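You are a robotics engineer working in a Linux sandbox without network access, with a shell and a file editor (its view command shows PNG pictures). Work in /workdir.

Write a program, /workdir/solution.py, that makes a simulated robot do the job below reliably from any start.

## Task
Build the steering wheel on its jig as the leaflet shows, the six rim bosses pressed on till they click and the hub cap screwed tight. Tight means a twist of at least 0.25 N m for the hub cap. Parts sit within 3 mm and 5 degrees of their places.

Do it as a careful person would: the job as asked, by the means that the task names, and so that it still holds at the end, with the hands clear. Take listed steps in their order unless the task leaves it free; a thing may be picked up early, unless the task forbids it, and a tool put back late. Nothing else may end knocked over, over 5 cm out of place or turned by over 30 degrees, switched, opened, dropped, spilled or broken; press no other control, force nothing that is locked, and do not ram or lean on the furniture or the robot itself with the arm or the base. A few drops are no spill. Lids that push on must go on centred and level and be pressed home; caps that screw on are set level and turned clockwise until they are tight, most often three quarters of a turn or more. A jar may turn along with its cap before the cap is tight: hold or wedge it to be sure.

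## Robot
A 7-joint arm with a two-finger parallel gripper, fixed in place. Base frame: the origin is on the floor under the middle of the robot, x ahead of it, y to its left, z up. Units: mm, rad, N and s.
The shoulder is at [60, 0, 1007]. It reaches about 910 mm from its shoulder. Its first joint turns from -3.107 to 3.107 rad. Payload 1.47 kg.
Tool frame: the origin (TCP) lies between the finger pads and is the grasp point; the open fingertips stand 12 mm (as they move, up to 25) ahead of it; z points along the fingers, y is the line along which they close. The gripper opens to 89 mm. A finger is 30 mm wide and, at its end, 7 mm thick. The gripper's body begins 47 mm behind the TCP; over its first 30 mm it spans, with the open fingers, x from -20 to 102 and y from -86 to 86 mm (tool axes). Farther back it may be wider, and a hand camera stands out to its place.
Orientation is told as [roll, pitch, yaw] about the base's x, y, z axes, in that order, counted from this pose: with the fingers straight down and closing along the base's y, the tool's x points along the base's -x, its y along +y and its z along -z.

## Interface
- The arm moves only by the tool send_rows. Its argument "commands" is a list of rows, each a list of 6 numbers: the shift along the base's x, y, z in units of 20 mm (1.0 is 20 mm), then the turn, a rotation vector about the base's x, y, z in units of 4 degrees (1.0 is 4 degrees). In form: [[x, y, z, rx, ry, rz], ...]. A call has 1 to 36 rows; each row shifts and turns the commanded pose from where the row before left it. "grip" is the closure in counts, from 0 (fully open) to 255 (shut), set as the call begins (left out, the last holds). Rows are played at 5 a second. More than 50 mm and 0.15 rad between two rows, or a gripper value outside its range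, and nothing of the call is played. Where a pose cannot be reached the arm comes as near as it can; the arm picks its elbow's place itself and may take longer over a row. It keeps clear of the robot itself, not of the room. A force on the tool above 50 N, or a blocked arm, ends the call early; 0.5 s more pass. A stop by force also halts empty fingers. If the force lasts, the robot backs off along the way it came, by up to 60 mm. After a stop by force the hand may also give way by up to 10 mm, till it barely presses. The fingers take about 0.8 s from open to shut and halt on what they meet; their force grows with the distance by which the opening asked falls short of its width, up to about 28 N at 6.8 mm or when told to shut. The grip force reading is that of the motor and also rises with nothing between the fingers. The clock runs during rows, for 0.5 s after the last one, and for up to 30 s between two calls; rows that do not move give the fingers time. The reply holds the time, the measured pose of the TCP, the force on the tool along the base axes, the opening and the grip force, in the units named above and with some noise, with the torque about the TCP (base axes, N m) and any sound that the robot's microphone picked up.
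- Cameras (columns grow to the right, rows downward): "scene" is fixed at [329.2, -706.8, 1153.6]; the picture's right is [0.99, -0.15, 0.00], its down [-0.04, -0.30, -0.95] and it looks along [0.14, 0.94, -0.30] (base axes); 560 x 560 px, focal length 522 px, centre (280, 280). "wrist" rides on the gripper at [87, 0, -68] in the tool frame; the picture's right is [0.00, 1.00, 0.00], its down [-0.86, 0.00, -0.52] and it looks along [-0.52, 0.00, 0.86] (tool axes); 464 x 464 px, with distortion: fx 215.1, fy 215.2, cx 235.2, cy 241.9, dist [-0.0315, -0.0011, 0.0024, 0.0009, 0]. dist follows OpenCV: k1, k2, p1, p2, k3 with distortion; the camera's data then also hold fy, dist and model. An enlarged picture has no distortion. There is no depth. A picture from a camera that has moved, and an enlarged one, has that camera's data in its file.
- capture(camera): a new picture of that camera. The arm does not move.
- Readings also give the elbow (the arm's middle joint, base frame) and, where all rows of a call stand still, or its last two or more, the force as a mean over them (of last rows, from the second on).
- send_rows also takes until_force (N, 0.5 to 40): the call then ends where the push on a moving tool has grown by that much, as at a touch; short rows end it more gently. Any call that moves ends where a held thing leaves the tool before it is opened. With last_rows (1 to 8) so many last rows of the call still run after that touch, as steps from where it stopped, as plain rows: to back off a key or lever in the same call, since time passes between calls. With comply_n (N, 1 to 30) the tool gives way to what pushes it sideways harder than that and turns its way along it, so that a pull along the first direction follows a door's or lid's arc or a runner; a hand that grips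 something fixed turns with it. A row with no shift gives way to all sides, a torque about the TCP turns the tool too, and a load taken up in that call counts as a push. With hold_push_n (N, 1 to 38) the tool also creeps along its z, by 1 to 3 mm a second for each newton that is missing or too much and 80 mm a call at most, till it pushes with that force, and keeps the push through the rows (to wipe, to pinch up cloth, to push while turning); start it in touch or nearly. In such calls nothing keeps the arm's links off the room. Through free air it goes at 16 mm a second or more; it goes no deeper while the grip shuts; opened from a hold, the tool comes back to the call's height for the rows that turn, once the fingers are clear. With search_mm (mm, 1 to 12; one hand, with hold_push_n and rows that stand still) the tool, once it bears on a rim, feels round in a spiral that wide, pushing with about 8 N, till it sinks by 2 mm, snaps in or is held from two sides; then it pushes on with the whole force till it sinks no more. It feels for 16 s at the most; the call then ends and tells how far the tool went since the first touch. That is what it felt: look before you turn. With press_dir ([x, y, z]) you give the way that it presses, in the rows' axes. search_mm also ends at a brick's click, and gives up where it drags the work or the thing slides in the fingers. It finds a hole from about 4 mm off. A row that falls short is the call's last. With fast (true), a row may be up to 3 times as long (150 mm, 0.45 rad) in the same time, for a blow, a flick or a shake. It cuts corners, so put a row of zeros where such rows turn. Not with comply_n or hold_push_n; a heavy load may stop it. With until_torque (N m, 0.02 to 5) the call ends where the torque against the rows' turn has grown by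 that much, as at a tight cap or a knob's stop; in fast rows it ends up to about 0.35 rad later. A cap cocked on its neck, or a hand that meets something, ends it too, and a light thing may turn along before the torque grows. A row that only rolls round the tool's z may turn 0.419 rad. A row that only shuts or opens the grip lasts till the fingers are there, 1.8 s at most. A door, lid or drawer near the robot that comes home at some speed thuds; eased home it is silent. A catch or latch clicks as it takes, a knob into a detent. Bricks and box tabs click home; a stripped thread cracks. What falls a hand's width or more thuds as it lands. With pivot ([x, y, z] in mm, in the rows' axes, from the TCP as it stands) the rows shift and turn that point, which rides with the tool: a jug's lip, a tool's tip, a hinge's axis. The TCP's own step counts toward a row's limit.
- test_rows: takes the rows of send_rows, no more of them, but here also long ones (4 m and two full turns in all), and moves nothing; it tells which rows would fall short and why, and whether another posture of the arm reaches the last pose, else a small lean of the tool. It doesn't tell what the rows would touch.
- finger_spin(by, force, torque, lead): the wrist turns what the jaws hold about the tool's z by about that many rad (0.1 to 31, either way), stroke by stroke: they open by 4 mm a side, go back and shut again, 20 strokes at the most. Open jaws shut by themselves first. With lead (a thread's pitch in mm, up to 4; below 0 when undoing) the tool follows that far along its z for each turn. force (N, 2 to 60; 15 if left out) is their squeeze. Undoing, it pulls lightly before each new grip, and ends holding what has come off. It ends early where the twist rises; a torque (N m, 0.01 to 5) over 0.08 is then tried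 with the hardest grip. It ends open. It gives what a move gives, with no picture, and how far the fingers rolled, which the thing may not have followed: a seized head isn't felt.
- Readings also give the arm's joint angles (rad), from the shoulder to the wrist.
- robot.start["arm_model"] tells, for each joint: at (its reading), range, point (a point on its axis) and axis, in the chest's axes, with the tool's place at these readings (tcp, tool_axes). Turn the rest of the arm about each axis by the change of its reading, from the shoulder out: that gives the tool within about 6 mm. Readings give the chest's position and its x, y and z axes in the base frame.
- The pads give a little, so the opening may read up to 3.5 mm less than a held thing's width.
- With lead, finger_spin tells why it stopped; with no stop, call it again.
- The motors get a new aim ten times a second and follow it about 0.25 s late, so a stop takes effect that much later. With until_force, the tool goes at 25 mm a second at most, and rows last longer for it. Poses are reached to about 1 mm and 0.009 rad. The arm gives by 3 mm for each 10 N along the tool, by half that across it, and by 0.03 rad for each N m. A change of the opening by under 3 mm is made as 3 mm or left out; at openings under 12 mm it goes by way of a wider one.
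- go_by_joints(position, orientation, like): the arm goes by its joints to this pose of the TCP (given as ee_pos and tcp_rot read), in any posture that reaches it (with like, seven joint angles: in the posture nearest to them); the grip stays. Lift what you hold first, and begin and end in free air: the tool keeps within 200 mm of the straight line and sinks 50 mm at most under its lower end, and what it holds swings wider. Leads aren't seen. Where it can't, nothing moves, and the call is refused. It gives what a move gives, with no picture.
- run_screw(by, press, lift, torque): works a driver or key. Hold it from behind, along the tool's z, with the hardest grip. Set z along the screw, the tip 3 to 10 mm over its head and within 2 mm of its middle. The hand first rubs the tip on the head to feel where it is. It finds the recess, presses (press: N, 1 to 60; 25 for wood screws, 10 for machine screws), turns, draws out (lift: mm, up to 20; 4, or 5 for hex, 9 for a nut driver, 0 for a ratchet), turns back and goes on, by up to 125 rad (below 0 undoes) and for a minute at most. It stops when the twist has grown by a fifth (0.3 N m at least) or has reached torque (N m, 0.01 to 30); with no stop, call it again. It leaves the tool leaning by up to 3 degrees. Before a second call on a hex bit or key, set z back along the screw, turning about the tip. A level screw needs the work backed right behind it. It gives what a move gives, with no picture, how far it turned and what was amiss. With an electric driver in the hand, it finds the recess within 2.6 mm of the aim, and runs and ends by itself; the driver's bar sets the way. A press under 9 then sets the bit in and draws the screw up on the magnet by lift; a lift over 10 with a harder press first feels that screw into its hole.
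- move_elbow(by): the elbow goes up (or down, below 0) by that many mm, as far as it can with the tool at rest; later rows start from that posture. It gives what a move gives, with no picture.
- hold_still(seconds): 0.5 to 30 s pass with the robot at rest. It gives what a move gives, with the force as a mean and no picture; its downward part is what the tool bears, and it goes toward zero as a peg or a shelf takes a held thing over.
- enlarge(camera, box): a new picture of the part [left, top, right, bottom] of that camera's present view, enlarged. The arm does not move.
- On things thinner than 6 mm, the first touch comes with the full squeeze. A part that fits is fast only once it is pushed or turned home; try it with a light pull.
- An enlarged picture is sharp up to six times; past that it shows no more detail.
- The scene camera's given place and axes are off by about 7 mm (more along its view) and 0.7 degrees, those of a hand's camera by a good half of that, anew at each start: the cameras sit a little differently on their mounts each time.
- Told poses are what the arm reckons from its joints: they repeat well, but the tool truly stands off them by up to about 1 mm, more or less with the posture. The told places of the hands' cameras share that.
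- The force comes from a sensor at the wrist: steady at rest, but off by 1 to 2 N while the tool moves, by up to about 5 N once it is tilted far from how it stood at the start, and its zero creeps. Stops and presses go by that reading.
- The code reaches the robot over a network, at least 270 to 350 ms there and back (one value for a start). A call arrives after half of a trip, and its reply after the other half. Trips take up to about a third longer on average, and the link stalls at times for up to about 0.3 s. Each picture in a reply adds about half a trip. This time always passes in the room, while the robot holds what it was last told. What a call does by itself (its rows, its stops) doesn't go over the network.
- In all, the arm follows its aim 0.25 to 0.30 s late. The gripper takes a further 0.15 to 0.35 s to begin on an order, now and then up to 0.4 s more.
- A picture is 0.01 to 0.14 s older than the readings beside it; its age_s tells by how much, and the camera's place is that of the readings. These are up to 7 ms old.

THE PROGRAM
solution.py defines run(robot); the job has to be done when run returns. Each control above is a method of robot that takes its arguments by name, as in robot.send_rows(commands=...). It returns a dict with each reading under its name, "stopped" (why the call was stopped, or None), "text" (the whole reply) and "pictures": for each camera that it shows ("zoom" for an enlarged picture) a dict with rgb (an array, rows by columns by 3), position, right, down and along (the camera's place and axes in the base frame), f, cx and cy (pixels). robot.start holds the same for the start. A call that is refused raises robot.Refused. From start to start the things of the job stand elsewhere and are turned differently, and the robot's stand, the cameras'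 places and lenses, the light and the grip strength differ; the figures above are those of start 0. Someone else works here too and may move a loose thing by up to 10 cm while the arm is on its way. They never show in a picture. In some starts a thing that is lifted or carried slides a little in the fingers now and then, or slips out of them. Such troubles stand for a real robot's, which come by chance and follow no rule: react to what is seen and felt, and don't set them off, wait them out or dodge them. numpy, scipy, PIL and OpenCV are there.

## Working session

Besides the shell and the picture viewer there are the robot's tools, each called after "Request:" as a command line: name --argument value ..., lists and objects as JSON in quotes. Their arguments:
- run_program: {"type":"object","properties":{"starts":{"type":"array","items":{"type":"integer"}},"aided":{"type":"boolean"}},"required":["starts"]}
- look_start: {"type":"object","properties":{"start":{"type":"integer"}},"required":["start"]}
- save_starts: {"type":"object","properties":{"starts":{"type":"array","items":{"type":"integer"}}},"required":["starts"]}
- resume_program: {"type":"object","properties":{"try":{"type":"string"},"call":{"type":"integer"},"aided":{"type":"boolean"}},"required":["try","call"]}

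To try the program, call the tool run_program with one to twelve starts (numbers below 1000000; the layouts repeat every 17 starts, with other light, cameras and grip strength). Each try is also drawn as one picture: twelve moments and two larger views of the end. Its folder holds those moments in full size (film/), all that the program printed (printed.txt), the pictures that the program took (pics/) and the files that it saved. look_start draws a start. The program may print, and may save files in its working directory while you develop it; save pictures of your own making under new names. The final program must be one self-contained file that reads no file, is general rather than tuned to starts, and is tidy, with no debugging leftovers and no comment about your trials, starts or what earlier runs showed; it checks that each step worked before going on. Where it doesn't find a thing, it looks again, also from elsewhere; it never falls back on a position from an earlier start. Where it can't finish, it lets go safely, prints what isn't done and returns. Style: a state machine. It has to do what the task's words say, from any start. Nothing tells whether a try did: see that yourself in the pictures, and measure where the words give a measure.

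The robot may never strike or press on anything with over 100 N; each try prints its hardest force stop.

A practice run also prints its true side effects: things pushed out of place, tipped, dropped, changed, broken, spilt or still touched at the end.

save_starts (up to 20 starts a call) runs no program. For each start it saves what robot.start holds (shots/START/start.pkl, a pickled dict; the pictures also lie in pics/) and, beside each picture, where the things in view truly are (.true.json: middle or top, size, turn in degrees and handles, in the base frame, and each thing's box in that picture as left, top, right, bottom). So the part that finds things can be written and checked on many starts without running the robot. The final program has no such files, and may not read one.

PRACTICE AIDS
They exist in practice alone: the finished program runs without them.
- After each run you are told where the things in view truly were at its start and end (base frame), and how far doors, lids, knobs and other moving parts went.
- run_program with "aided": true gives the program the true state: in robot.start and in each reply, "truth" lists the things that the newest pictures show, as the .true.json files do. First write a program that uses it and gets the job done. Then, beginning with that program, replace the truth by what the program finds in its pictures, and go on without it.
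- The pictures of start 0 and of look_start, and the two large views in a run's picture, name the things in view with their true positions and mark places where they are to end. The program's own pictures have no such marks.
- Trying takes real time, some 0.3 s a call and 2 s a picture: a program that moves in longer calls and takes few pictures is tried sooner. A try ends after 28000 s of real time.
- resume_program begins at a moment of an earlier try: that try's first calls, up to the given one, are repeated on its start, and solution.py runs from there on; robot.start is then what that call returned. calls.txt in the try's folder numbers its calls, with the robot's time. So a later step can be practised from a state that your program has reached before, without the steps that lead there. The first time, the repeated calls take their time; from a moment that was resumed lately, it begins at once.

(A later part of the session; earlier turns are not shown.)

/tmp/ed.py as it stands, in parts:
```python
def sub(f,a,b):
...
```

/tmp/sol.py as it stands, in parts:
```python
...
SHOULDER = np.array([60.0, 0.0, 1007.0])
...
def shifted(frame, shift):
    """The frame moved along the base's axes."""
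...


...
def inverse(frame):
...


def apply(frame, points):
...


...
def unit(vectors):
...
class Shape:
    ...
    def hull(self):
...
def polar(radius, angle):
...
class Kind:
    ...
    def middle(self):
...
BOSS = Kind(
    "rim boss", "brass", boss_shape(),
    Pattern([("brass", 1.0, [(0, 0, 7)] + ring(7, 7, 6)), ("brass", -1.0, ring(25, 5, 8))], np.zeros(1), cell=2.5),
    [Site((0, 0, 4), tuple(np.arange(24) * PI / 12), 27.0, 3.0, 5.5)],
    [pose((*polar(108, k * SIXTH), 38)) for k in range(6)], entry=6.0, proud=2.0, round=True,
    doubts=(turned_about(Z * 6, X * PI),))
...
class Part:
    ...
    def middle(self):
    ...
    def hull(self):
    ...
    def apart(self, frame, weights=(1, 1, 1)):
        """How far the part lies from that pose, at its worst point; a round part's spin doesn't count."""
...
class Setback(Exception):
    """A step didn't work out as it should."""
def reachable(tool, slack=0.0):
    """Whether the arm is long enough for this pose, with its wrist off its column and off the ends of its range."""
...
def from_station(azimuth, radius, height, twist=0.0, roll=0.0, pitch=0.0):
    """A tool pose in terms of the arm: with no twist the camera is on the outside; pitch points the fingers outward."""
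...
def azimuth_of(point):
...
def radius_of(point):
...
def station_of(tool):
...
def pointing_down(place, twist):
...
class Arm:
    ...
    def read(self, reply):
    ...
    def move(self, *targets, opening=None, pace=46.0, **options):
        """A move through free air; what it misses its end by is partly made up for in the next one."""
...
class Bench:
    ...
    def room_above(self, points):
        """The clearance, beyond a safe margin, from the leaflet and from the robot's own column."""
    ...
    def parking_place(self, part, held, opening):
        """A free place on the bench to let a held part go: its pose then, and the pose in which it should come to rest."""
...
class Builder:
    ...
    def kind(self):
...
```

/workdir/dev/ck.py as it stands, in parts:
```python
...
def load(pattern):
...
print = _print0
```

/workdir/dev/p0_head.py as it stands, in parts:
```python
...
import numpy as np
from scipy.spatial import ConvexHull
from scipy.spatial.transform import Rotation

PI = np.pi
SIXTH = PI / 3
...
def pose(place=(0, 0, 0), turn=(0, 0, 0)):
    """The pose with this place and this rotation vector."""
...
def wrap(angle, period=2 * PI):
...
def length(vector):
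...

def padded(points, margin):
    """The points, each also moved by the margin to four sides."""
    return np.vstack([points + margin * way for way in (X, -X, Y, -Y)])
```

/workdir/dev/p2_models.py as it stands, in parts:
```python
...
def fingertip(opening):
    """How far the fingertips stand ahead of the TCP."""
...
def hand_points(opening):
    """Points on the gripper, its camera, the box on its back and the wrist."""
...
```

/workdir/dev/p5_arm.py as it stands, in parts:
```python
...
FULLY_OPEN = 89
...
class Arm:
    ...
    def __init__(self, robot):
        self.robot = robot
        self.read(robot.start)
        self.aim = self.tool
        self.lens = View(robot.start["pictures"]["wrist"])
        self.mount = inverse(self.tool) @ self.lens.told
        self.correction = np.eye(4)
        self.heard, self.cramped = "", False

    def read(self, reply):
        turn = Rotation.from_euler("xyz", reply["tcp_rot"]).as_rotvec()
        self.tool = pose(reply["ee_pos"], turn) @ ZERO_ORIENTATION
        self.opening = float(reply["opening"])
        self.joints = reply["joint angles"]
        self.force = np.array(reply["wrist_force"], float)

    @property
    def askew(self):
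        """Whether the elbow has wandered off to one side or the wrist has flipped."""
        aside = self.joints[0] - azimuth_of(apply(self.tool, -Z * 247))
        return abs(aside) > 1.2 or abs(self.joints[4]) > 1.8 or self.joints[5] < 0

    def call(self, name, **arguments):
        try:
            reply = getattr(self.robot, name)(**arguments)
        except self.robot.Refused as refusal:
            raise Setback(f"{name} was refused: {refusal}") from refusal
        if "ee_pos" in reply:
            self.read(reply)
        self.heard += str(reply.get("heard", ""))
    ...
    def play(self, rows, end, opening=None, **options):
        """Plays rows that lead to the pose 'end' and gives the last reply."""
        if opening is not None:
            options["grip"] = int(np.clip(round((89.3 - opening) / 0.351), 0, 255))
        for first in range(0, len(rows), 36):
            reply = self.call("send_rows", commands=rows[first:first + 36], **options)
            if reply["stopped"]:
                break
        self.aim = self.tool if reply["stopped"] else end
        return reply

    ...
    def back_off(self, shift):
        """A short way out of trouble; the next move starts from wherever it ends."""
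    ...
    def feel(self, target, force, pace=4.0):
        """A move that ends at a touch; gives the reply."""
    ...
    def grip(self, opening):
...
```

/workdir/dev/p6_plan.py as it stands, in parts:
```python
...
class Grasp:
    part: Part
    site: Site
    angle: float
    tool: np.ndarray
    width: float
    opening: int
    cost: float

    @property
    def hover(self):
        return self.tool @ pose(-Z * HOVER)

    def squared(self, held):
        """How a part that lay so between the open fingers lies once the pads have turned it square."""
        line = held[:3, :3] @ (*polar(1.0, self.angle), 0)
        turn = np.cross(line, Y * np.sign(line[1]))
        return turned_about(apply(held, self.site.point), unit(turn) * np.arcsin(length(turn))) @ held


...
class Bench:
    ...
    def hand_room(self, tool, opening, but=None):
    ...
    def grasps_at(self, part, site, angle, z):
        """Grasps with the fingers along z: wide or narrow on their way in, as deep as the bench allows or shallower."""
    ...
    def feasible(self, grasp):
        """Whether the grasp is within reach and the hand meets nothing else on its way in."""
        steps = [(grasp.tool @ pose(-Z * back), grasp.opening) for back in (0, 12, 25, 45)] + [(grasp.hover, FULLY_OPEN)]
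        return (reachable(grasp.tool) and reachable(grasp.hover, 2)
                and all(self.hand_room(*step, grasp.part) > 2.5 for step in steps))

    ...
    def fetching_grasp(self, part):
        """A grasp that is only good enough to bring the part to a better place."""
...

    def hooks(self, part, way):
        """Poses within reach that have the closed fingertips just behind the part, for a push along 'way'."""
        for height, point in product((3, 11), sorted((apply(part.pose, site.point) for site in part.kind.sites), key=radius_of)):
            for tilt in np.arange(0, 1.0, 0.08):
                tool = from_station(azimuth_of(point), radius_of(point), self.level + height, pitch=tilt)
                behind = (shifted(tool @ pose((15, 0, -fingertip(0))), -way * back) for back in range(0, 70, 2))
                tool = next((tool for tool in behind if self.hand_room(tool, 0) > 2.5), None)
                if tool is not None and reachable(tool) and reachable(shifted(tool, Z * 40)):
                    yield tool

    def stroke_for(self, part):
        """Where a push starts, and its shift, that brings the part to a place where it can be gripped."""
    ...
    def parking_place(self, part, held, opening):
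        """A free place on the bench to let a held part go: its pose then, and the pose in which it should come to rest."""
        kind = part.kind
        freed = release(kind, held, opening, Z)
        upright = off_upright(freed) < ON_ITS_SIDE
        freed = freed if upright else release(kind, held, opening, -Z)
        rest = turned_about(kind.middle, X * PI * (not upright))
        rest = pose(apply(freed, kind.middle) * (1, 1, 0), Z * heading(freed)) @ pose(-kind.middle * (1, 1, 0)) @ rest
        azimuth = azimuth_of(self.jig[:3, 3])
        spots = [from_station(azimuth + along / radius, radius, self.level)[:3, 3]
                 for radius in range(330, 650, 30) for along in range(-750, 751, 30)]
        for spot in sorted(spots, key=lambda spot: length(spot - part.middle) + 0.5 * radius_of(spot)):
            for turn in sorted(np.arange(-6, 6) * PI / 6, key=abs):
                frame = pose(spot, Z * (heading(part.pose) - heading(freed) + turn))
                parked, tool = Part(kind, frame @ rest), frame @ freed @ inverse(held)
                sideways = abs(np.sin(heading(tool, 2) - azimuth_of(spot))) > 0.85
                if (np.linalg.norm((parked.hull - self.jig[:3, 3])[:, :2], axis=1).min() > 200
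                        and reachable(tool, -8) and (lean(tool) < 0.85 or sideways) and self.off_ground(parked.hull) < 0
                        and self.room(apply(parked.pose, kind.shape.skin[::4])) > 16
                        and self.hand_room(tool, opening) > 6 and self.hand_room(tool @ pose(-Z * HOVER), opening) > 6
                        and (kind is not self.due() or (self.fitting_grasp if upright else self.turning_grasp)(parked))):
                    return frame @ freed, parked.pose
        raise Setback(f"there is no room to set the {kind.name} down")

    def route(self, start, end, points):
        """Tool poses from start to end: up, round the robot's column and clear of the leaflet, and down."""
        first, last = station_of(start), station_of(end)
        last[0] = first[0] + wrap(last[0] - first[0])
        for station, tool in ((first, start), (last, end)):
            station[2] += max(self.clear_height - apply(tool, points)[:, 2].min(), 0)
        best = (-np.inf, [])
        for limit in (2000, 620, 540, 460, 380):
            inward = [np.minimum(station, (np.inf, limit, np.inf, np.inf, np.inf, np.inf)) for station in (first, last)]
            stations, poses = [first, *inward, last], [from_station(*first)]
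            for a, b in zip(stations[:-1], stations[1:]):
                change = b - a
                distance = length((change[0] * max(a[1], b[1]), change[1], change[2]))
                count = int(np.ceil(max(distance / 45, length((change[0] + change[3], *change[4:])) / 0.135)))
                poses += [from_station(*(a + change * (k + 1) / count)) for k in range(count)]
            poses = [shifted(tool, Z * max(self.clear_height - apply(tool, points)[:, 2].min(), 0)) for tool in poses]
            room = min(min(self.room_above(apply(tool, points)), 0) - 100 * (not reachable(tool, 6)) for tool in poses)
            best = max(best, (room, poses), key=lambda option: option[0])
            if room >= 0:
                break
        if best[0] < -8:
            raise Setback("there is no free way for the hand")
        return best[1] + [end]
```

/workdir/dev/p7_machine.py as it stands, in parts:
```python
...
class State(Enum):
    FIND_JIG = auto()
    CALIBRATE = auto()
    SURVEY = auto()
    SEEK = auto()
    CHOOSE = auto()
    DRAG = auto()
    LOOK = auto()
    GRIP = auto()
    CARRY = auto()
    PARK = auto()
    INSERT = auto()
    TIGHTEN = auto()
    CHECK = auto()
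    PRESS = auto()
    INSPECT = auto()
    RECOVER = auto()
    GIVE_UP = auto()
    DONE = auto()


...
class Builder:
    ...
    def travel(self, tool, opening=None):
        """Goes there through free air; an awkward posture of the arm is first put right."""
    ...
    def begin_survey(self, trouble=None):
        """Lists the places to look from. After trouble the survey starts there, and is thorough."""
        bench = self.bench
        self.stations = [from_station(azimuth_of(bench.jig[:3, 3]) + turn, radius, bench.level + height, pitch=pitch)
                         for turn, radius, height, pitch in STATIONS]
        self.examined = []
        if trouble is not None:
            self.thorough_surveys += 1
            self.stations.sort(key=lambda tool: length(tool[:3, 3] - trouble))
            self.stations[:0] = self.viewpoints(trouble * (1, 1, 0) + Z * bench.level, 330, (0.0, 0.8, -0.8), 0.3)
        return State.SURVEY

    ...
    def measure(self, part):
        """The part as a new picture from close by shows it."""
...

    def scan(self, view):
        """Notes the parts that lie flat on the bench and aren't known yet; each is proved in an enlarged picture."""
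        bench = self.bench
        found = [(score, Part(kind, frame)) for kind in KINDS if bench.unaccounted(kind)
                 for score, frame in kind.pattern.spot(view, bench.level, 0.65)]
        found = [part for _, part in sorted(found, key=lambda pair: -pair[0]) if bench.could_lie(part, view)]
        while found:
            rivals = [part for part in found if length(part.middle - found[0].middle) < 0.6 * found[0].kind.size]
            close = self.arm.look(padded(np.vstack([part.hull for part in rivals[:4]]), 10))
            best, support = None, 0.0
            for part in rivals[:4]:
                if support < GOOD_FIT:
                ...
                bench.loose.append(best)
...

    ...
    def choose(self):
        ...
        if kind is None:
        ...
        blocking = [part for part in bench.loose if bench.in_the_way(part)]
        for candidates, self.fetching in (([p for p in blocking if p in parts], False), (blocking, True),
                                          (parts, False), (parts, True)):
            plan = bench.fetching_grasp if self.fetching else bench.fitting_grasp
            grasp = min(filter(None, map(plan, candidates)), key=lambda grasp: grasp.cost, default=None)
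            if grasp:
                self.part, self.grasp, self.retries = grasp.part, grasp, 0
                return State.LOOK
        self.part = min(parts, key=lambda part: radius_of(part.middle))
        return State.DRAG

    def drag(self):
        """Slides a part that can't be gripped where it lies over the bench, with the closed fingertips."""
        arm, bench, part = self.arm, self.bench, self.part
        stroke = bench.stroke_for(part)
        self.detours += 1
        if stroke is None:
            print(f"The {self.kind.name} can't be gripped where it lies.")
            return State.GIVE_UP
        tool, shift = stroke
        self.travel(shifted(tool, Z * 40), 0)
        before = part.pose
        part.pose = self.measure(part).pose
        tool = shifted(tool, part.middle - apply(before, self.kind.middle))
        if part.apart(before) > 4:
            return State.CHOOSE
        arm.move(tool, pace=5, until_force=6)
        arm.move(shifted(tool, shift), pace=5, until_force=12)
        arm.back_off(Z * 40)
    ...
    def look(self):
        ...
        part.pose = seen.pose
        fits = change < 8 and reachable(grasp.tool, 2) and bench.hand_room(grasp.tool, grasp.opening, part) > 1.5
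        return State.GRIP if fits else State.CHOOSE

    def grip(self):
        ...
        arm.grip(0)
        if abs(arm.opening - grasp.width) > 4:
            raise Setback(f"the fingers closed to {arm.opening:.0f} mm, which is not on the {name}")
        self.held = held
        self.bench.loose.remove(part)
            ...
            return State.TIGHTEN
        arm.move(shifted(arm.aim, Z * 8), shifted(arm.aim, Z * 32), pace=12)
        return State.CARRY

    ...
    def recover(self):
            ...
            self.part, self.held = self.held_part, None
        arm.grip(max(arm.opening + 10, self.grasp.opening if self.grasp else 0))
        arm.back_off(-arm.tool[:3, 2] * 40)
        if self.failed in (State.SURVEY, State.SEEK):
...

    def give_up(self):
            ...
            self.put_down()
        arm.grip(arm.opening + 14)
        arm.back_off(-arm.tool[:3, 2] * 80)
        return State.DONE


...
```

```bash
cd /workdir/runs; for s in 40 41 42 43 44 45; do echo "--- $s"; grep -v '^   \|^==' 029_start$s/log.txt | cut -c1-150 | head -60; done
```

```text
--- 40
LOOK: the spoke isn't where it was
DROP spoke rjig 128
CARRY: dropped
SEEK spoke 0.80 up 1.0 z 16 rjig 206
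DROP spoke rjig 108
CARRY: dropped
SEEK spoke 0.79 up 1.0 z 15 rjig 176
DROP spoke rjig 96
CARRY: dropped
SEEK spoke 0.82 up 1.0 z 28 rjig 74
DROP spoke rjig 71
CARRY: dropped
SEEK spoke 0.81 up 0.9 z 38 rjig 88
DROP rim segment rjig 13
CARRY: dropped
SEEK gment 0.83 up 0.9 z 30 rjig 98
DROP rim segment rjig 173
CARRY: dropped
DROP rim segment rjig 103
CARRY: dropped
SEEK gment 0.90 up 0.9 z 34 rjig 137
DROP rim segment rjig 104
CARRY: dropped
SEEK gment 0.70 up -1.0 z 11 rjig 165
SEEK gment 0.86 up -1.0 z 9 rjig 228
PARK: a move fell short: out of reach
SEEK gment 0.81 up -1.0 z 9 rjig 317
spoke: done
rim segment: done
rim boss: done
hub cap: done
--- 41
DROP spoke rjig 105
CARRY: dropped
DROP spoke rjig 10
CARRY: dropped
SEEK spoke 0.83 up 1.0 z 27 rjig 140
DROP rim segment rjig 103
CARRY: dropped
SEEK gment 0.56 up -1.0 z 9 rjig 213
SEEK gment 0.51 up 0.1 z 59 rjig 156
SEEK gment 0.81 up -1.0 z 9 rjig 214
SEEK gment 0.79 up -1.0 z 9 rjig 214
DROP rim segment rjig 103
CARRY: dropped
SEEK gment 0.89 up 0.9 z 29 rjig 120
SEEK gment 0.77 up -1.0 z 10 rjig 214
SEEK gment 0.87 up 0.0 z 18 rjig 300
GRIP: the fingers closed to 20 mm, which is not on the rim segment
SEEK gment 0.51 up 0.2 z 49 rjig 146
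SEEK gment 0.59 up 1.0 z 27 rjig 104
SEEK gment 0.61 up -1.0 z 28 rjig 103
SEEK gment 0.88 up 0.0 z 18 rjig 301
GRIP: the fingers closed to 20 mm, which is not on the rim segment
SEEK gment 0.80 up -1.0 z 9 rjig 298
DROP rim segment rjig 97
CARRY: dropped
SEEK gment 0.82 up 1.0 z 47 rjig 95
DROP rim boss rjig 108
CARRY: dropped
spoke: done
rim segment: done
rim boss: done
hub cap: done
--- 42
DROP rim segment rjig 103
CARRY: dropped
SEEK gment 0.80 up -1.0 z 9 rjig 215
DROP rim segment rjig 78
CARRY: dropped
SEEK gment 0.84 up 1.0 z 22 rjig 105
SEEK gment 0.78 up -1.0 z 10 rjig 291
DROP rim boss rjig 108
CARRY: dropped
SEEK  boss 0.93 up 0.0 z 12 rjig 219
DROP hub cap rjig 1
CARRY: dropped
SURVEY: a move fell short: out of reach
No further hub cap is to be found.
spoke: done
rim segment: done
rim boss: done
hub cap: NOT DONE, 1 of 1 not fitted
--- 43
DROP spoke rjig 96
CARRY: dropped
SEEK spoke 0.85 up 0.9 z 41 rjig 69
DROP spoke rjig 108
CARRY: dropped
LOOK: the spoke isn't where it was
DROP rim segment rjig 104
CARRY: dropped
SEEK gment 0.79 up 1.0 z 24 rjig 128
DROP rim segment rjig 94
CARRY: dropped
SEEK gment 0.64 up 0.9 z 35 rjig 72
SEEK gment 0.79 up 0.9 z 38 rjig 72
DROP rim segment rjig 117
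CARRY: dropped
DROP rim boss rjig 108
CARRY: dropped
SEEK  boss 0.95 up 0.9 z 11 rjig 175
DROP rim boss rjig 108
CARRY: dropped
SEEK  boss 0.97 up 0.9 z 11 rjig 175
DROP rim boss rjig 138
CARRY: dropped
GRIP: the fingers met something on their way to the rim boss
The rim boss can't be gripped where it lies.
spoke: done
rim segment: done
rim boss: NOT DONE, 1 of 6 not fitted
hub cap: NOT DONE, 1 of 1 not fitted
--- 44
DRAG: the spoke isn't where it was
DROP rim segment rjig 104
CARRY: dropped
SEEK gment 0.91 up 0.8 z 30 rjig 120
GRIP: the fingers closed to 20 mm, which is not on the rim segment
SEEK gment 0.82 up -0.0 z 30 rjig 125
PARK: there is no free way for the hand
PARK: there is no free way for the hand
PARK: there is no free way for the hand
PARK: there is no free way for the hand
PARK: there is no free way for the hand
PARK: there is no free way for the hand
SEEK gment 0.82 up 0.0 z 30 rjig 125
GRIP: the fingers closed to 21 mm, which is not on the rim segment
LOOK: the rim segment isn't where it was
SEEK gment 0.88 up 0.0 z 30 rjig 125
GRIP: the fingers closed to 20 mm, which is not on the rim segment
SEEK gment 0.87 up 0.0 z 30 rjig 127
PARK: there is no free way for the hand
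SEEK gment 0.77 up -1.0 z 10 rjig 263
GRIP: a move fell short: stopped in row 4: the held thing left the tool; the commanded pose is now the measured one
SEEK gment 0.78 up -1.0 z 10 rjig 263
DROP rim segment rjig 104
CARRY: dropped
SEEK gment 0.83 up -1.0 z 10 rjig 190
DROP rim segment rjig 69
CARRY: dropped
SEEK gment 0.49 up -0.1 z 40 rjig 271
SEEK gment 0.73 up 1.0 z 28 rjig 104
INSERT: the rim segment has slid in the hand
SEEK gment 0.81 up -1.0 z 9 rjig 357
PARK: a move fell short: stopped in row 6: the held thing left the tool; the commanded pose is now the measured one
SEEK gment 0.77 up -1.0 z 9 rjig 347
INSPECT: a rim segment is no longer seen on its seat
SEEK gment 0.84 up 1.0 z 47 rjig 37
DROP rim boss rjig 98
CARRY: dropped
CARRY: a move fell short: stopped in row 11: the held thing left the tool; the commanded pose is now the measured one
SEEK  boss 0.85 up 0.0 z 13 rjig 320
DROP rim boss rjig 109
CARRY: dropped
SEEK  boss 0.85 up -1.0 z 18 rjig 80
The rim boss can't be gripped where it lies.
spoke: done
rim segment: done
rim boss: NOT DONE, 2 of 6 not fitted
hub cap: NOT DONE, 1 of 1 not fitted
--- 45
SURVEY: a move fell short: out of reach
DROP spoke rjig 105
CARRY: dropped
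SEEK spoke 0.81 up 1.0 z 20 rjig 183
CARRY: a move fell short: stopped in row 15: the held thing left the tool; the commanded pose is now the measured one
SEEK spoke 0.84 up -0.9 z 12 rjig 248
DROP rim segment rjig 104
CARRY: dropped
SEEK gment 0.83 up 1.0 z 47 rjig 30
SEEK gment 0.56 up -1.0 z 52 rjig 32
SEEK gment 0.65 up 1.0 z 48 rjig 36
SEEK gment 0.55 up -1.0 z 51 rjig 32
SEEK gment 0.55 up 1.0 z 47 rjig 30
SEEK gment 0.47 up 1.0 z 50 rjig 31
SEEK gment 0.68 up -1.0 z 26 rjig 104
GRIP: the rim segment has been moved
SEEK gment 0.67 up 1.0 z 47 rjig 31
DROP rim boss rjig 108
CARRY: dropped
GRIP: a move fell short: stopped in row 4: the held thing left the tool; the commanded pose is now the measured one
DROP rim boss rjig 108
CARRY: dropped
SEEK  boss 0.97 up -1.0 z 18 rjig 81
DROP rim boss rjig 137
CARRY: dropped
SURVEY: a move fell short: out of reach
SURVEY: a move fell short: out of reach
SURVEY: a move fell short: out of reach
No further rim boss is to be found.
spoke: done
rim segment: done
rim boss: NOT DONE, 1 of 6 not fitted
hub cap: NOT DONE, 1 of 1 not fitted
```

```bash
cd /workdir; cat /tmp/x_top.py; cat dev/x_drop.py; cat dev/ck.py; cat dev/ed.py; cat /tmp/v4.py; ls dev
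```

```text
def _choose(self):
    arm, bench = self.arm, self.bench
    for part in [p for p in bench.loose if p.kind is BOSS]:
        print("BOSS", apply(inverse(bench.jig), part.middle), part.pose[2, 2])
    for part in [p for p in bench.loose if p.kind is BOSS][::-1]:
        for push, hold in ((3, True), (8, True), (2, False)):
            local = apply(inverse(bench.jig), part.middle)
            a = np.arctan2(local[1], local[0]); k = np.round(a / SIXTH); side = np.sign(a - k * SIXTH)
            way = bench.jig[:3, :3] @ (*polar(1.0, k * SIXTH + side * PI / 2), 0)
            top = part.middle * (1, 1, 0) + Z * (part.hull[:, 2].max() + fingertip(0))
            opts = [pointing_down(top, t) @ pose((x, y, 0)) for x, y in sorted(product(range(-12, 13, 2), range(-4, 5, 2)), key=lambda p: np.hypot(p[0] / 3, p[1])) for t in sorted(np.arange(-1.6, 1.7, 0.2), key=abs)]
            tool = next(t for t in opts if bench.hand_room(t, 0, part) > 1.0 and bench.hand_room(shifted(t, way * 7), 0, part) > 1)
            print("off", tool[:3, 3] - top, "twist", station_of(tool)[3])
            self.travel(shifted(tool, Z * 50), 0)
            before = self.refit(arm.look(padded(part.hull, 10)), part)
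            print("before", before[0].middle, before[1])
            arm.move(shifted(tool, Z * 8), pace=10)
            arm.feel(shifted(tool, -Z * 4), 2.5, pace=1.5)
            end = shifted(arm.aim, way * 7)
            if hold:
                arm.play([STILL] * 3 + arm.rows_through([end], 1.0), end, hold_push_n=push, press_dir=[0, 0, -1])
            else:
                end = shifted(end, -Z * 1)
                arm.play(arm.rows_through([shifted(arm.aim, -Z * 1), end], 1.0), end)
            print("force", arm.force, "z", arm.tool[2, 3] - tool[2, 3])
            arm.aim = arm.tool
            arm.back_off(Z * 50)
            after = self.refit(arm.look(padded(part.hull, 15)), part)
            print("RESULT", push, hold, "moved", after[0].middle - before[0].middle, "way", way, after[1])
            part.pose = after[0].pose
    return State.DONE
Builder.choose = _choose


_R = np.random.default_rng(int(_time.time() * 1000) % 100000)
_travel0 = Builder.travel
_N["drops"] = 0


def _travel(self, tool, opening=None):
    if _N["state"] != "carry" or _R.random() > (0.7 if self.kind is CAP else 0.3) or _N["drops"] >= 8:
        return _travel0(self, tool, opening)
    _N["drops"] += 1
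    arm = self.arm
    points = np.vstack([hand_points(round(arm.opening)), apply(self.held, self.kind.shape.hull)])
    route = self.bench.route(arm.aim, tool, points)
    rows = arm.rows_through(route, 46.0)
    k = max(1, len(rows) - int(_R.integers(3, 9)))
    arm.call("send_rows", commands=rows[:k][:36])
    arm.call("send_rows", commands=rows[k:k + 4], grip=int((89.3 - self.grasp.width - 14) / 0.351))
    arm.aim = arm.tool
    print(f"DROP {self.kind.name} rjig {length((self.held_part.middle - self.bench.jig[:3, 3])[:2]):.0f}")
    arm.grip(0)
    raise Setback("dropped")


Builder.travel = _travel
import sys, glob, os
os.chdir('/tmp')
exec(open('/workdir/solution.py').read())
def load(pattern):
    f = sorted(glob.glob('/workdir/runs/' + pattern))[-1]
    import gzip
    _LAST["robot"] = None
    d = _U(gzip.open(f)).load()
    if not isinstance(d[0], dict):
        for v in d[1]:
            v.smooth = cv2.GaussianBlur(v.rgb.astype(np.float32), (0, 0), 0.9)
        return d
    b = Builder.__new__(Builder); b.__dict__.update(d[0]); return b
print = _print0
def sub(f,a,b):
    f='/workdir/dev/'+f; s=open(f).read(); assert s.count(a)==1,(f,a,s.count(a)); open(f,'w').write(s.replace(a,b))
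exec(open('/tmp/v3.py').read())
ims=[]; _l=locate
def locate(*a):
    r=_l(*a); out.append((r[1],r[0][2,2])); return r
show=sys.argv[1].split(',')
for i in map(int,sys.argv[2:]):
    B,views,kind,place=case(i); t=time.time(); out=[]
    p,s=B.find_anyhow(views,kind,place)
    print(i,kind.name[-5:],'%.0fs n%d'%(time.time()-t,len(out)),'%.2f'%s,'|',' '.join('%.2f/%+.1f'%o for o in sorted(set((round(a,2),round(b,1)) for a,b in out))[::-1][:4]))
    if str(i) in show and p: ims.append(overlay(B,views,kind,p.pose,str(i)))
if ims: sheet(ims)
build.sh
cal0.py
ck.py
data.py
devfit.py
dry.py
ed.py
f1.py
f2.py
f3.py
f4.py
lib0.py
mont.py
o2.py
o3.py
o4.py
ortho.py
p0_head.py
p1_shape.py
p2_models.py
p3_view.py
p4_kinds.py
p5_arm.py
p6_plan.py
p7_machine.py
p9_debug.py
resume.sh
shapes_dev.py
x_drop.py
x_few.py
```

```bash
cd /workdir; ls runs/029_start44/ck039* runs/029_start44/ck04[0-2]* runs/029_start40/ck06[01]*; grep -n "PARK: a move" -B12 runs/029_start40/log.txt | cut -c1-260; cat > /tmp/t1.py <<'E'
exec(open('/workdir/dev/ck.py').read())
b = load('029_start44/ck0399_park.pk')
arm,bench=b.arm,b.bench
print(station_of(arm.aim), b.grasp.width, arm.opening)
freed,rest=bench.parking_place(b.held_part,b.held,round(b.grasp.width+14))
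end=shifted(freed, Z * 32) @ inverse(b.held)
print(station_of(end), reachable(end))
pts=np.vstack([hand_points(round(arm.opening)),apply(b.held,b.kind.shape.hull)])
first,last=station_of(arm.aim),station_of(end)
for s in np.linspace(0,1,11):
    t=from_station(*(first+(last-first)*s)); t=shifted(t,Z*max(bench.clear_height-apply(t,pts)[:,2].min(),0))
    x,y,z=-apply(inverse(t),SHOULDER)
    print(round(s,1),reachable(t,6),round(bench.room_above(apply(t,pts))),round(np.hypot(z - 247, np.hypot(x, y) - 76)),round(np.arctan2(y,x),2),round(radius_of(apply(t,-Z*247))))
E
python /tmp/t1.py
```

```text
runs/029_start40/ck0603_carry.pk
runs/029_start40/ck0604_park.pk
runs/029_start40/ck0610_recover.pk
runs/029_start44/ck0391_choose.pk
runs/029_start44/ck0393_grip.pk
runs/029_start44/ck0398_carry.pk
runs/029_start44/ck0399_park.pk
runs/029_start44/ck0399_recover.pk
runs/029_start44/ck0400_carry.pk
runs/029_start44/ck0401_park.pk
runs/029_start44/ck0401_recover.pk
runs/029_start44/ck0402_carry.pk
runs/029_start44/ck0403_park.pk
runs/029_start44/ck0403_recover.pk
runs/029_start44/ck0404_park.pk
runs/029_start44/ck0404_recover.pk
runs/029_start44/ck0405_park.pk
runs/029_start44/ck0405_recover.pk
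runs/029_start44/ck0406_park.pk
runs/029_start44/ck0406_recover.pk
runs/029_start44/ck0422_choose.pk
runs/029_start44/ck0424_grip.pk
runs/029_start44/ck0428_recover.pk
1125-   #602 t1168 send_ 1 {'grip': 254} p[338.1 216.2 773.7] F[0.3 0.1 0.8] Mz0.01 op30.0 q[ 1.7  0.5 -1.   2.3  0.3  1.  -0.1] az0.7 
1126-   #603 t1170 send_ 4 {} p[337.7 216.8 804.9] F[-0.2  0.2 -0.4] Mz0.0 op30.0 q[ 1.7  0.4 -1.   2.3  0.3  1.1 -0. ] az0.7 
1127-== carry real 1307 
1128-   fit539 segment sup 0.90 n101 try1/2 d[ 0.81  0.94 -2.92] r[0.03 0.22 2.82] at[391.54 119.67 795.17] h130 up-1.000
1129-== park real 1308 
1130-   #605 t1178 send_ 32 {} p[320.1 235.6 839.7] F[-0.5 -0.5 -0.4] Mz0.09 op30.0 q[ 2.1  0.4 -0.7  2.5 -1.1  1.2  3.1] az1.5 
1131-   fit540 segment sup 0.93 n99 try0/1 d[ 0.91 -0.13 -0.7 ] r[-0.44  1.33  0.79] at[295.99 130.32 813.26] h69 up0.279
1132-   #607 t1179 send_ 1 {'until_force': 8} p[319.9 235.7 835.1] F[-0.2 -0.3 -0.5] Mz0.03 op30.0 q[ 2.1  0.4 -0.7  2.6 -1.1  1.2  3.1] az1.5 
1133-   #608 t1184 send_ 21 {'until_force': 6} p[320.  235.4 829.7] F[-0.4  0.  -0.5] Mz0.03 op30.0 q[ 2.1  0.5 -0.7  2.6 -1.1  1.2  3.1] az1.5 
1134-   gap 23.1
1135-   #609 t1186 send_ 1 {'grip': 131} p[320.  235.4 829.7] F[-0.5  0.1 -0.3] Mz0.02 op43.7 q[ 2.1  0.5 -0.7  2.6 -1.1  1.2  3.1] az1.5 
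1136-   #610 t1187 send_ 3 {} p[256.  262.3 843.4] F[-0.3  0.  -0.6] Mz0.01 op43.7 q[ 2.2  0.4 -0.5  2.5 -1.   1.4  3. ] az1.6 
1137:PARK: a move fell short: out of reach
[  0.22 331.11 818.95  -1.41  -0.43   0.02] 19.948733092090727 19.7
[ -0.39 376.42 818.66   3.04   1.11   0.43] True
0.0 True 18 273 -1.63 342
0.1 True 18 261 -1.11 327
0.2 True 18 253 -0.58 316
0.3 True 18 246 -0.05 310
0.4 True 18 241 0.49 308
0.5 True 18 240 1.04 311
0.6 True 18 244 1.59 318
0.7 True 18 253 2.14 328
0.8 True 18 265 2.67 340
0.9 False 18 280 -3.09 352
1.0 True 18 296 -2.6 364
```

```bash
cd /workdir; cat > /tmp/t2.py <<'E'
import json,glob,numpy as np
for s in range(17):
    az=[];jig=None;seen=set()
    for f in glob.glob(f'/workdir/shots/{s}/pics/*.true.json'):
        d=json.load(open(f))
        d=d if isinstance(d,list) else d.get('things',d)
        for t in d:
            p=t.get('middle') or t.get('top') or t.get('position')
            if p is None: continue
            a=np.arctan2(p[1],p[0]-60); n=t['name']
            if 'jig' in n: jig=a
            elif any(k in n for k in('spoke','segment','boss','cap')): az.append(a)
    print(s,jig and round(jig,2),round(min(az),2),round(max(az),2))
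E
python /tmp/t2.py; grep -n "SURVEY: a move" -B3 runs/029_start4[25]/log.txt | cut -c1-250
```

```text
runs/029_start42/log.txt-1368-   #805 t1554 send_ 23 {'grip': 1} p[579.9 -11.2 998.9] F[ 1.6 -1.4  0.5] Mz0.16 op88.8 q[ 0.7 -0.3 -0.7  2.4 -0.5  0.3  0.4] az-0.0 
runs/029_start42/log.txt-1369-== survey real 1921 
runs/029_start42/log.txt-1370-   #807 t1562 send_ 28 {'grip': 1} p[-125.4  301.4  999.4] F[ 1.1 -0.8  0.6] Mz0.02 op88.8 q[ 2.9 -0.6 -0.7  2.3 -0.4  1.3  0.3] az2.1 out of reach, approached as far as the arm can: row 27 (row 27: the arm would meet th
runs/029_start42/log.txt:1371:SURVEY: a move fell short: out of reach
--
runs/029_start45/log.txt-78-   #60 t88 send_ 9 {'grip': 1} p[ 21.7 348.2 999.6] F[ 0.  -0.2  0. ] Mz0.0 op88.9 q[ 1.6 -0.4  0.   2.4  0.   1.2 -0. ] az1.7 
runs/029_start45/log.txt-79-== survey real 91 
runs/029_start45/log.txt-80-   #62 t91 send_ 6 {'grip': 1} p[-112.3  304.   999.3] F[ 0.1  0.  -0.3] Mz-0.01 op88.9 q[ 2.7 -0.5 -0.5  2.4 -0.2  1.2  0.2] az2.1 out of reach, approached as far as the arm can: row 5 (row 5: the arm would meet the robot
runs/029_start45/log.txt:81:SURVEY: a move fell short: out of reach
--
runs/029_start45/log.txt-1453-   #839 t1680 send_ 28 {'grip': 1} p[ 379.6 -143.1 1000.2] F[ 0.4 -1.1  0. ] Mz0.0 op88.5 q[-0.2 -0.4 -0.2  2.4 -0.1  1.2  0.1] az-0.4 
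runs/029_start45/log.txt-1454-== survey real 1913 
runs/029_start45/log.txt-1455-   #841 t1687 send_ 23 {'grip': 1} p[-121.7  298.1 1000.2] F[ 0.3 -1.1  0.1] Mz0.0 op88.5 q[ 2.9 -0.6 -0.7  2.3 -0.3  1.3  0.3] az2.1 out of reach, approached as far as the arm can: row 22 (row 22: the arm would meet the
runs/029_start45/log.txt:1456:SURVEY: a move fell short: out of reach
--
runs/029_start45/log.txt-1551-   #907 t1812 send_ 8 {'grip': 1} p[ 379.2 -142.9 1000.6] F[ 0.1 -1.3  0. ] Mz0.0 op88.9 q[ 0.1 -0.5 -0.5  2.4 -0.2  1.2  0.2] az-0.4 
runs/029_start45/log.txt-1552-== survey real 2087 
runs/029_start45/log.txt-1553-   #909 t1819 send_ 23 {'grip': 1} p[-122.5  297.2  999.7] F[ 0.2 -1.1  0.2] Mz0.0 op88.9 q[ 3.  -0.6 -0.7  2.3 -0.4  1.3  0.3] az2.1 out of reach, approached as far as the arm can: row 22 (row 22: the arm would meet the
runs/029_start45/log.txt:1554:SURVEY: a move fell short: out of reach
--
runs/029_start45/log.txt-1607-   #945 t1894 send_ 8 {'grip': 1} p[ 379.6 -142.4  999.6] F[ 0.3 -1.  -0.1] Mz0.01 op88.9 q[ 0.1 -0.5 -0.4  2.4 -0.2  1.2  0.2] az-0.4 
runs/029_start45/log.txt-1608-== survey real 2154 
runs/029_start45/log.txt-1609-   #947 t1901 send_ 23 {'grip': 1} p[-121.7  298.1  998.6] F[ 0.5 -0.9  0.1] Mz0.0 op88.9 q[ 2.9 -0.6 -0.7  2.3 -0.4  1.3  0.3] az2.1 out of reach, approached as far as the arm can: row 22 (row 22: the arm would meet the
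runs/029_start45/log.txt:1610:SURVEY: a move fell short: out of reachTraceback (most recent call last):
  File "/tmp/t2.py", line 13, in <module>
    print(s,jig and round(jig,2),round(min(az),2),round(max(az),2))
                                       ~~~^^^^
ValueError: min() iterable argument is empty
```

```bash
cd /workdir; ls shots shots/0 shots/0/pics; head -c 700 shots/0/pics/*scene*.true.json; grep -n "#807" runs/029_start42/log.txt
```

```text
shots:
0
1
10
11
12
13
14
15
16
2
3
4
5
6
7
8
9

shots/0:
pics
start.pkl

shots/0/pics:
000_scene.json
000_scene.png
000_scene.true.json
000_wrist.json
000_wrist.png
000_wrist.true.json
{"time_s": 0.0, "things": [{"name": "wheel spoke", "centre": [128.0, 434.0, 753.0], "size": [152.0, 50.0, 26.0], "yaw": 108.0, "tilt": 0, "foot_top_z": [740.0, 766.0], "box": [103, 288, 128, 316]}, {"name": "wheel spoke", "centre": [29.0, 527.0, 753.0], "size": [152.0, 50.0, 26.0], "yaw": -134.0, "tilt": 0, "foot_top_z": [740.0, 766.0], "box": [49, 277, 108, 301]}, {"name": "wheel spoke", "centre": [-30.0, 705.0, 753.0], "size": [152.0, 50.0, 26.0], "yaw": -33.0, "tilt": 0, "foot_top_z": [740.0, 766.0], "box": [47, 264, 93, 276]}, {"name": "wheel spoke", "centre": [232.0, 601.0, 753.0], "size": [152.0, 50.0, 26.0], "yaw": -131.0, "tilt": 0, "foot_top_z": [740.0, 766.0], "box": [144, 265, 1901370:   #807 t1562 send_ 28 {'grip': 1} p[-125.4  301.4  999.4] F[ 1.1 -0.8  0.6] Mz0.02 op88.8 q[ 2.9 -0.6 -0.7  2.3 -0.4  1.3  0.3] az2.1 out of reach, approached as far as the arm can: row 27 (row 27: the arm would meet the robot's body; short by 20.0 mm and 0.052 rad)
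```

```bash
cd /workdir; sed -i "s/t.get('middle') or/t.get('centre') or/" /tmp/t2.py; python /tmp/t2.py
```

```text
0 None -0.13 1.7
1 None -0.97 1.08
2 None -1.09 1.08
3 None -0.18 1.68
4 None -0.97 1.11
5 None -0.02 1.76
6 None -0.86 0.94
7 None -1.18 0.81
8 None -0.06 1.82
9 None -0.16 1.79
10 None -0.9 1.08
11 None -0.09 1.75
12 None -0.99 1.2
13 None -1.09 0.92
14 None -0.69 1.11
15 None -0.16 1.74
16 None -1.06 1.01
```

```bash
cd /workdir; rm -rf bak4; cp -r dev bak4; cd dev; cat > /tmp/e1.py <<'E'
from ed import sub
sub('p0_head.py', "from scipy.spatial import ConvexHull\n", "from scipy.optimize import differential_evolution\nfrom scipy.spatial import ConvexHull\n")
sub('p0_head.py', '''def padded(points, margin):''', '''def best_within(merit, limits):
    """The values, each within its limit of zero, that have the most merit."""
    bounds = [(-limit, limit) for limit in limits]
    return differential_evolution(lambda x: -merit(x), bounds, seed=0, maxiter=25, popsize=10, polish=False).x


def padded(points, margin):''')
# route winding
sub('p6_plan.py', '''        for limit in (2000, 620, 540, 460, 380):
            inward =''', '''        for twist, limit in product((last[3], last[3] - np.copysign(2 * PI, last[3])), (2000, 620, 540, 460, 380)):
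            last[3] = twist
            inward =''')
sub('p6_plan.py', "and reachable(tool, -8) and", "and reachable(tool, -20) and")
sub('p7_machine.py', '''        self.stations = [from_station(azimuth_of(bench.jig[:3, 3]) + turn, radius, bench.level + height, pitch=pitch)
''', '''        ahead = azimuth_of(bench.jig[:3, 3])
        self.stations = [from_station(np.clip(ahead + turn, -1.8, 1.8), radius, bench.level + height, pitch=pitch)
''')
sub('p7_machine.py', '''        if abs(arm.opening - grasp.width) > 4:
            raise Setback(f"the fingers closed to {arm.opening:.0f} mm, which is not on the {name}")
''', '''        widths = [width for width in (grasp.width, 2 * self.kind.middle[2]) if abs(arm.opening - width) <= 4]
        if not widths:
            raise Setback(f"the fingers closed to {arm.opening:.0f} mm, which is not on the {name}")
        grasp.width = widths[0]
''')
sub('p7_machine.py', '''        arm.move(shifted(arm.aim, Z * 8), shifted(arm.aim, Z * 32), pace=12)
''', '''        arm.move(*[shifted(arm.aim, shift) for shift in self.bench.way_out(grasp)], pace=12)
''')
sub('p6_plan.py', '''    opening: int
    cost: float
''', '''    opening: int
    cost: float
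    margin: float = 2.5
''')
sub('p6_plan.py', "self.hand_room(*step, grasp.part) > 2.5 for step in steps", "self.hand_room(*step, grasp.part) > grasp.margin for step in steps")
sub('p7_machine.py', "        fits = change < 8 and reachable(grasp.tool, 2) and bench.hand_room(grasp.tool, grasp.opening, part) > 1.5\n        return State.GRIP if fits else State.CHOOSE",
"        room = bench.hand_room(grasp.tool, grasp.opening, part)\n        return State.GRIP if change < 8 and reachable(grasp.tool, 2) and room > 0.6 * grasp.margin else State.CHOOSE")
sub('p6_plan.py', '''    def hooks(self, part, way):''', '''    def narrow_grasp(self, part, angle, x=0.0, y=0.0):
        """A boss's grasp from straight above, off its middle and with the fingers hardly apart, and the room round them."""
        for grasp in self.grasps_at(part, part.kind.sites[0], angle, -Z):
            grasp.tool, grasp.opening, grasp.margin = grasp.tool @ pose((x, y, 0)), round(grasp.width + 4), 0.1
            return grasp, min(self.hand_room(grasp.tool @ pose(-Z * back), grasp.opening, part) for back in (0, 3))
        return None, -20.0

    def tight_grasp(self, part):
        """The grasp that has the most room round a boss in a narrow place, if that is enough."""
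        if part.kind is not BOSS:
            return None
        best = best_within(lambda x: min(self.narrow_grasp(part, *x)[1], 3) - 0.02 * length(x[1:]), (PI, 9, 1.5))
        grasp, room = self.narrow_grasp(part, *best)
        return grasp if room > grasp.margin and self.feasible(grasp) else None

    def rubbing(self, part, shifts):
        """How much deeper than where it lies the part would get into other things at these shifts."""
        skin = apply(part.pose, part.kind.shape.skin[::3]) + Z * 1.5
        return min(self.room(skin, part), 0) - min(self.room(skin + shift, part) for shift in shifts)

    def way_out(self, grasp):
        """The shifts that lift a gripped part, if need be by way of a slide from under something."""
        for distance, way in [(0, 0), *product((12, 24, 36), np.arange(12) * PI / 6)]:
            aside = np.array([*polar(distance, way), 1.0])
            shifts = [aside / 2] + [aside + Z * height for height in (0, 6, 12, 20, 31)]
            rooms = (self.hand_room(shifted(grasp.tool, shift), round(grasp.width), grasp.part) for shift in shifts)
            if self.rubbing(grasp.part, shifts) < 1 and all(room > 0 for room in rooms):
                return [aside] * bool(distance) + [aside + Z * 7, aside + Z * 31]
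        return [Z * 8, Z * 32]

    def nudge_for(self, part):
        """Where the closed fingertips bear on a boss, and their shift, that slides it to where it has more room."""
        start, top = part.pose, part.middle * (1, 1, 0) + Z * (part.hull[:, 2].max() + fingertip(0))

        def freedom(x):
            shift = np.array([x[0], x[1], 0])
            rubbing = self.rubbing(part, [shift * share for share in (0.3, 0.6, 1)])
            part.pose = shifted(start, shift)
            room = self.narrow_grasp(part, x[2])[1]
            part.pose = start
            return min(room, 6) - 5 * max(rubbing, 0) - 0.01 * length(shift)

        def bearing(x):
            return pointing_down(top, x[2]) @ pose((x[0], x[1], 0))

        def room_for(x):
            return min(self.hand_room(shifted(bearing(x), shift * share), 0, part) for share in (0, 0.5, 1))

        shift = np.array([*best_within(freedom, (25, 25, PI))[:2], 0])
        best = best_within(lambda x: min(room_for(x), 3) - 0.05 * length(x * (1, 3, 1)), (13, 5, PI / 2))
        return (bearing(best), shift) if room_for(best) > 0.3 and reachable(bearing(best)) else None

    def hooks(self, part, way):''')
E
python /tmp/e1.py; ./build.sh; cat > /tmp/t3.py <<'E'
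exec(open('/workdir/dev/ck.py').read())
import time
for name in sys.argv[1:]:
    b = load(name)
    bench=b.bench
    for part in [p for p in bench.loose if p.kind is BOSS]:
        loc=apply(inverse(bench.jig),part.middle)
        if length(loc[:2])>220: continue
        print(name,loc,'r',round(length(loc[:2])),'a',round(np.degrees(wrap(np.arctan2(loc[1],loc[0]),SIXTH))),'up',round(part.pose[2,2],2))
        t=time.time(); g=bench.fetching_grasp(part); print(' fetch',g and g.opening,round(time.time()-t,1))
        if g: print('  out',bench.way_out(g))
        t=time.time(); g=bench.tight_grasp(part); print(' tight',g and (g.opening,bench.hand_room(g.tool,g.opening,part)),round(time.time()-t,1))
        if g: print('  out',bench.way_out(g))
        t=time.time(); n=bench.nudge_for(part); print(' nudge',n and (n[1],n[0][:3,3]-part.middle),round(time.time()-t,1))
        if n:
            part.pose=shifted(part.pose,n[1]); loc=apply(inverse(bench.jig),part.middle)
            g=bench.tight_grasp(part); print('  then r',round(length(loc[:2])),'a',round(np.degrees(wrap(np.arctan2(loc[1],loc[0]),SIXTH))),'tight',g and (g.opening,bench.hand_room(g.tool,g.opening,part)))
E
ls /workdir/runs/029_start43/ck07[4-9]* /workdir/runs/029_start45/ck07[3-9]*; python /tmp/t3.py 029_start44/ck1385_choose.pk 029_start43/ck0776_choose.pk
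```

```text
2083 /workdir/solution.py
/workdir/runs/029_start43/ck0741_carry.pk
/workdir/runs/029_start43/ck0742_park.pk
/workdir/runs/029_start43/ck0750_choose.pk
/workdir/runs/029_start43/ck0752_grip.pk
/workdir/runs/029_start43/ck0757_carry.pk
/workdir/runs/029_start43/ck0759_insert.pk
/workdir/runs/029_start43/ck0766_check.pk
/workdir/runs/029_start43/ck0768_press.pk
/workdir/runs/029_start43/ck0776_choose.pk
/workdir/runs/029_start45/ck0731_choose.pk
/workdir/runs/029_start45/ck0733_grip.pk
/workdir/runs/029_start45/ck0738_carry.pk
/workdir/runs/029_start45/ck0739_park.pk
/workdir/runs/029_start45/ck0747_choose.pk
/workdir/runs/029_start45/ck0749_grip.pk
/workdir/runs/029_start45/ck0754_carry.pk
/workdir/runs/029_start45/ck0756_insert.pk
/workdir/runs/029_start45/ck0763_check.pk
/workdir/runs/029_start45/ck0765_press.pk
/workdir/runs/029_start45/ck0772_choose.pk
/workdir/runs/029_start45/ck0774_grip.pk
/workdir/runs/029_start45/ck0779_carry.pk
/workdir/runs/029_start45/ck0780_park.pk
/workdir/runs/029_start45/ck0788_choose.pk
/workdir/runs/029_start45/ck0792_grip.pk
/workdir/runs/029_start45/ck0797_carry.pk
029_start44/ck1385_choose.pk [ 61.62 147.48   6.  ] r 160 a 7 up 1.0
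 fetch None 0.5
 tight (31, np.float64(1.3754630872856808)) 4.5
  out [array([12.,  0.,  1.]), array([12.,  0.,  8.]), array([12.,  0., 32.])]
 nudge (array([15.96, -7.92,  0.  ]), array([ 6.67, -0.72, 30.23])) 9.1
  then r 170 a 12 tight (31, np.float64(4.385071138018992))
029_start44/ck1385_choose.pk [ 77.33 -20.01  18.22] r 80 a -15 up -1.0
 fetch None 2.4
 tight None 4.6
 nudge (array([ 2.3 , 21.34,  0.  ]), array([ 2.73,  7.52, 30.31])) 13.6
  then r 75 a 30 tight (31, np.float64(1.0700522198631246))
029_start43/ck0776_choose.pk [-94.76 124.97   6.  ] r 157 a 7 up 1.0
 fetch None 0.7
 tight None 4.8
 nudge (array([17.85, -7.5 ,  0.  ]), array([ 5.3 ,  5.22, 30.23])) 8.7
  then r 176 a 9 tight (31, np.float64(4.570929425336132))
```

```bash
cd /workdir/dev; cat > /tmp/e2.py <<'E'
from ed import sub
sub('p7_machine.py', "    DRAG = auto()\n", "    NUDGE = auto()\n    DRAG = auto()\n")
sub('p7_machine.py', '''        for candidates, self.fetching in (([p for p in blocking if p in parts], False), (blocking, True),
                                          (parts, False), (parts, True)):
            plan = bench.fetching_grasp if self.fetching else bench.fitting_grasp
            grasp = min(filter(None, map(plan, candidates)), key=lambda grasp: grasp.cost, default=None)
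            if grasp:
                self.part, self.grasp, self.retries = grasp.part, grasp, 0
                return State.LOOK
        self.part = min(parts, key=lambda part: radius_of(part.middle))
        return State.DRAG

    def drag(self):
        """Slides a part that can't be gripped where it lies over the bench, with the closed fingertips."""
        arm, bench, part = self.arm, self.bench, self.part
        stroke = bench.stroke_for(part)
        self.detours += 1
        if stroke is None:
            print(f"The {self.kind.name} can't be gripped where it lies.")
            return State.GIVE_UP
        tool, shift = stroke
        self.travel(shifted(tool, Z * 40), 0)
        before = part.pose
        part.pose = self.measure(part).pose
        tool = shifted(tool, part.middle - apply(before, self.kind.middle))
        if part.apart(before) > 4:
            return State.CHOOSE
        arm.move(tool, pace=5, until_force=6)
''', '''        plans = [(bench.fitting_grasp, [part for part in blocking if part in parts]), (bench.fetching_grasp, blocking),
                 (bench.fitting_grasp, parts), (bench.fetching_grasp, parts)]
        if kind is BOSS and self.failed is not State.GRIP:
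            plans.append((bench.tight_grasp, parts))
        for plan, candidates in plans:
            grasp = min(filter(None, map(plan, candidates)), key=lambda grasp: grasp.cost, default=None)
            if grasp:
                self.part, self.grasp, self.retries = grasp.part, grasp, 0
                self.fetching = plan != bench.fitting_grasp
                return State.LOOK
        self.part, self.failed = min(parts, key=lambda part: radius_of(part.middle)), None
        self.detours += 1
        return State.NUDGE if kind is BOSS else State.DRAG

    def nudge(self):
        """Slides a boss out of a narrow place, with the closed fingertips bearing on its top."""
        arm, part = self.arm, self.part
        stroke = self.bench.nudge_for(part)
        if stroke is None:
            return State.DRAG
        tool, shift = self.approach(stroke[0]), stroke[1]
        if tool is None:
            return State.CHOOSE
        arm.move(shifted(tool, Z * 8), pace=10)
        if not arm.feel(shifted(tool, -Z * 4), 2.5, pace=1.5)["stopped"]:
            raise Setback("the top of the rim boss wasn't felt")
        arm.move(shifted(arm.aim, -Z), shifted(arm.aim, shift + unit(shift) - Z), pace=1.2, until_force=12)
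        arm.back_off(Z * 50)
        part.pose = shifted(part.pose, shift)
        part.pose = self.measure(part).pose
        return State.CHOOSE

    def drag(self):
        """Pushes a part that can't be gripped where it lies over the bench, with the closed fingertips behind it."""
        arm, bench, part = self.arm, self.bench, self.part
        stroke = bench.stroke_for(part)
        if stroke is None:
            print(f"The {self.kind.name} can't be gripped where it lies.")
            return State.GIVE_UP
        tool, shift = self.approach(stroke[0]), stroke[1]
        if tool is None:
            return State.CHOOSE
        arm.move(tool, pace=5, until_force=6)
''')
sub('p7_machine.py', '''    def scan(self, view):''', '''    def approach(self, tool):
        """Brings the closed fingertips over this pose at the part; gives it set right by a new look, if that is by little."""
        self.travel(shifted(tool, Z * 45), 0)
        before = Part(self.kind, self.part.pose)
        self.part.pose = self.measure(self.part).pose
        return shifted(tool, self.part.middle - before.middle) if self.part.apart(before.pose) < 3 else None

    def scan(self, view):''')
sub('p7_machine.py', '''        arm.grip(max(arm.opening + 10, self.grasp.opening if self.grasp else 0))
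''', '''        if arm.squeezing:
            arm.grip(arm.opening + 12)
''')
sub('p7_machine.py', '''        arm.grip(arm.opening + 14)
        arm.back_off(-arm.tool[:3, 2] * 80)''', '''        if arm.squeezing:
            arm.grip(arm.opening + 14)
        arm.back_off(-arm.tool[:3, 2] * 80)''')
sub('p5_arm.py', '''        self.heard, self.cramped = "", False
''', '''        self.heard, self.asked, self.cramped = "", FULLY_OPEN, False
''')
sub('p5_arm.py', '''    @property
    def askew(self):''', '''    @property
    def squeezing(self):
        return self.opening > self.asked + 5

    @property
    def askew(self):''')
sub('p5_arm.py', '''        if opening is not None:
            options["grip"]''', '''        if opening is not None:
            self.asked = opening
            options["grip"]''')
sub('p6_plan.py', '''        if part.kind is not BOSS:
            return None
        best = best_within''', '''        best = best_within''')
E
python /tmp/e2.py; cat /tmp/x_stop2.py; ./resume.sh 029_start44 1385 /tmp/x_stop2.py
```

```text
_nf9 = Builder.note_fitted
_N["left"] = 2
def _nf(self):
    s = _nf9(self)
    _N["left"] -= 1
    return s if _N["left"] > 0 else State.DONE
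Builder.note_fitted = _nf
/workdir/runs/029_start44/ck1385_choose.pk
2125 /workdir/solution.py
```

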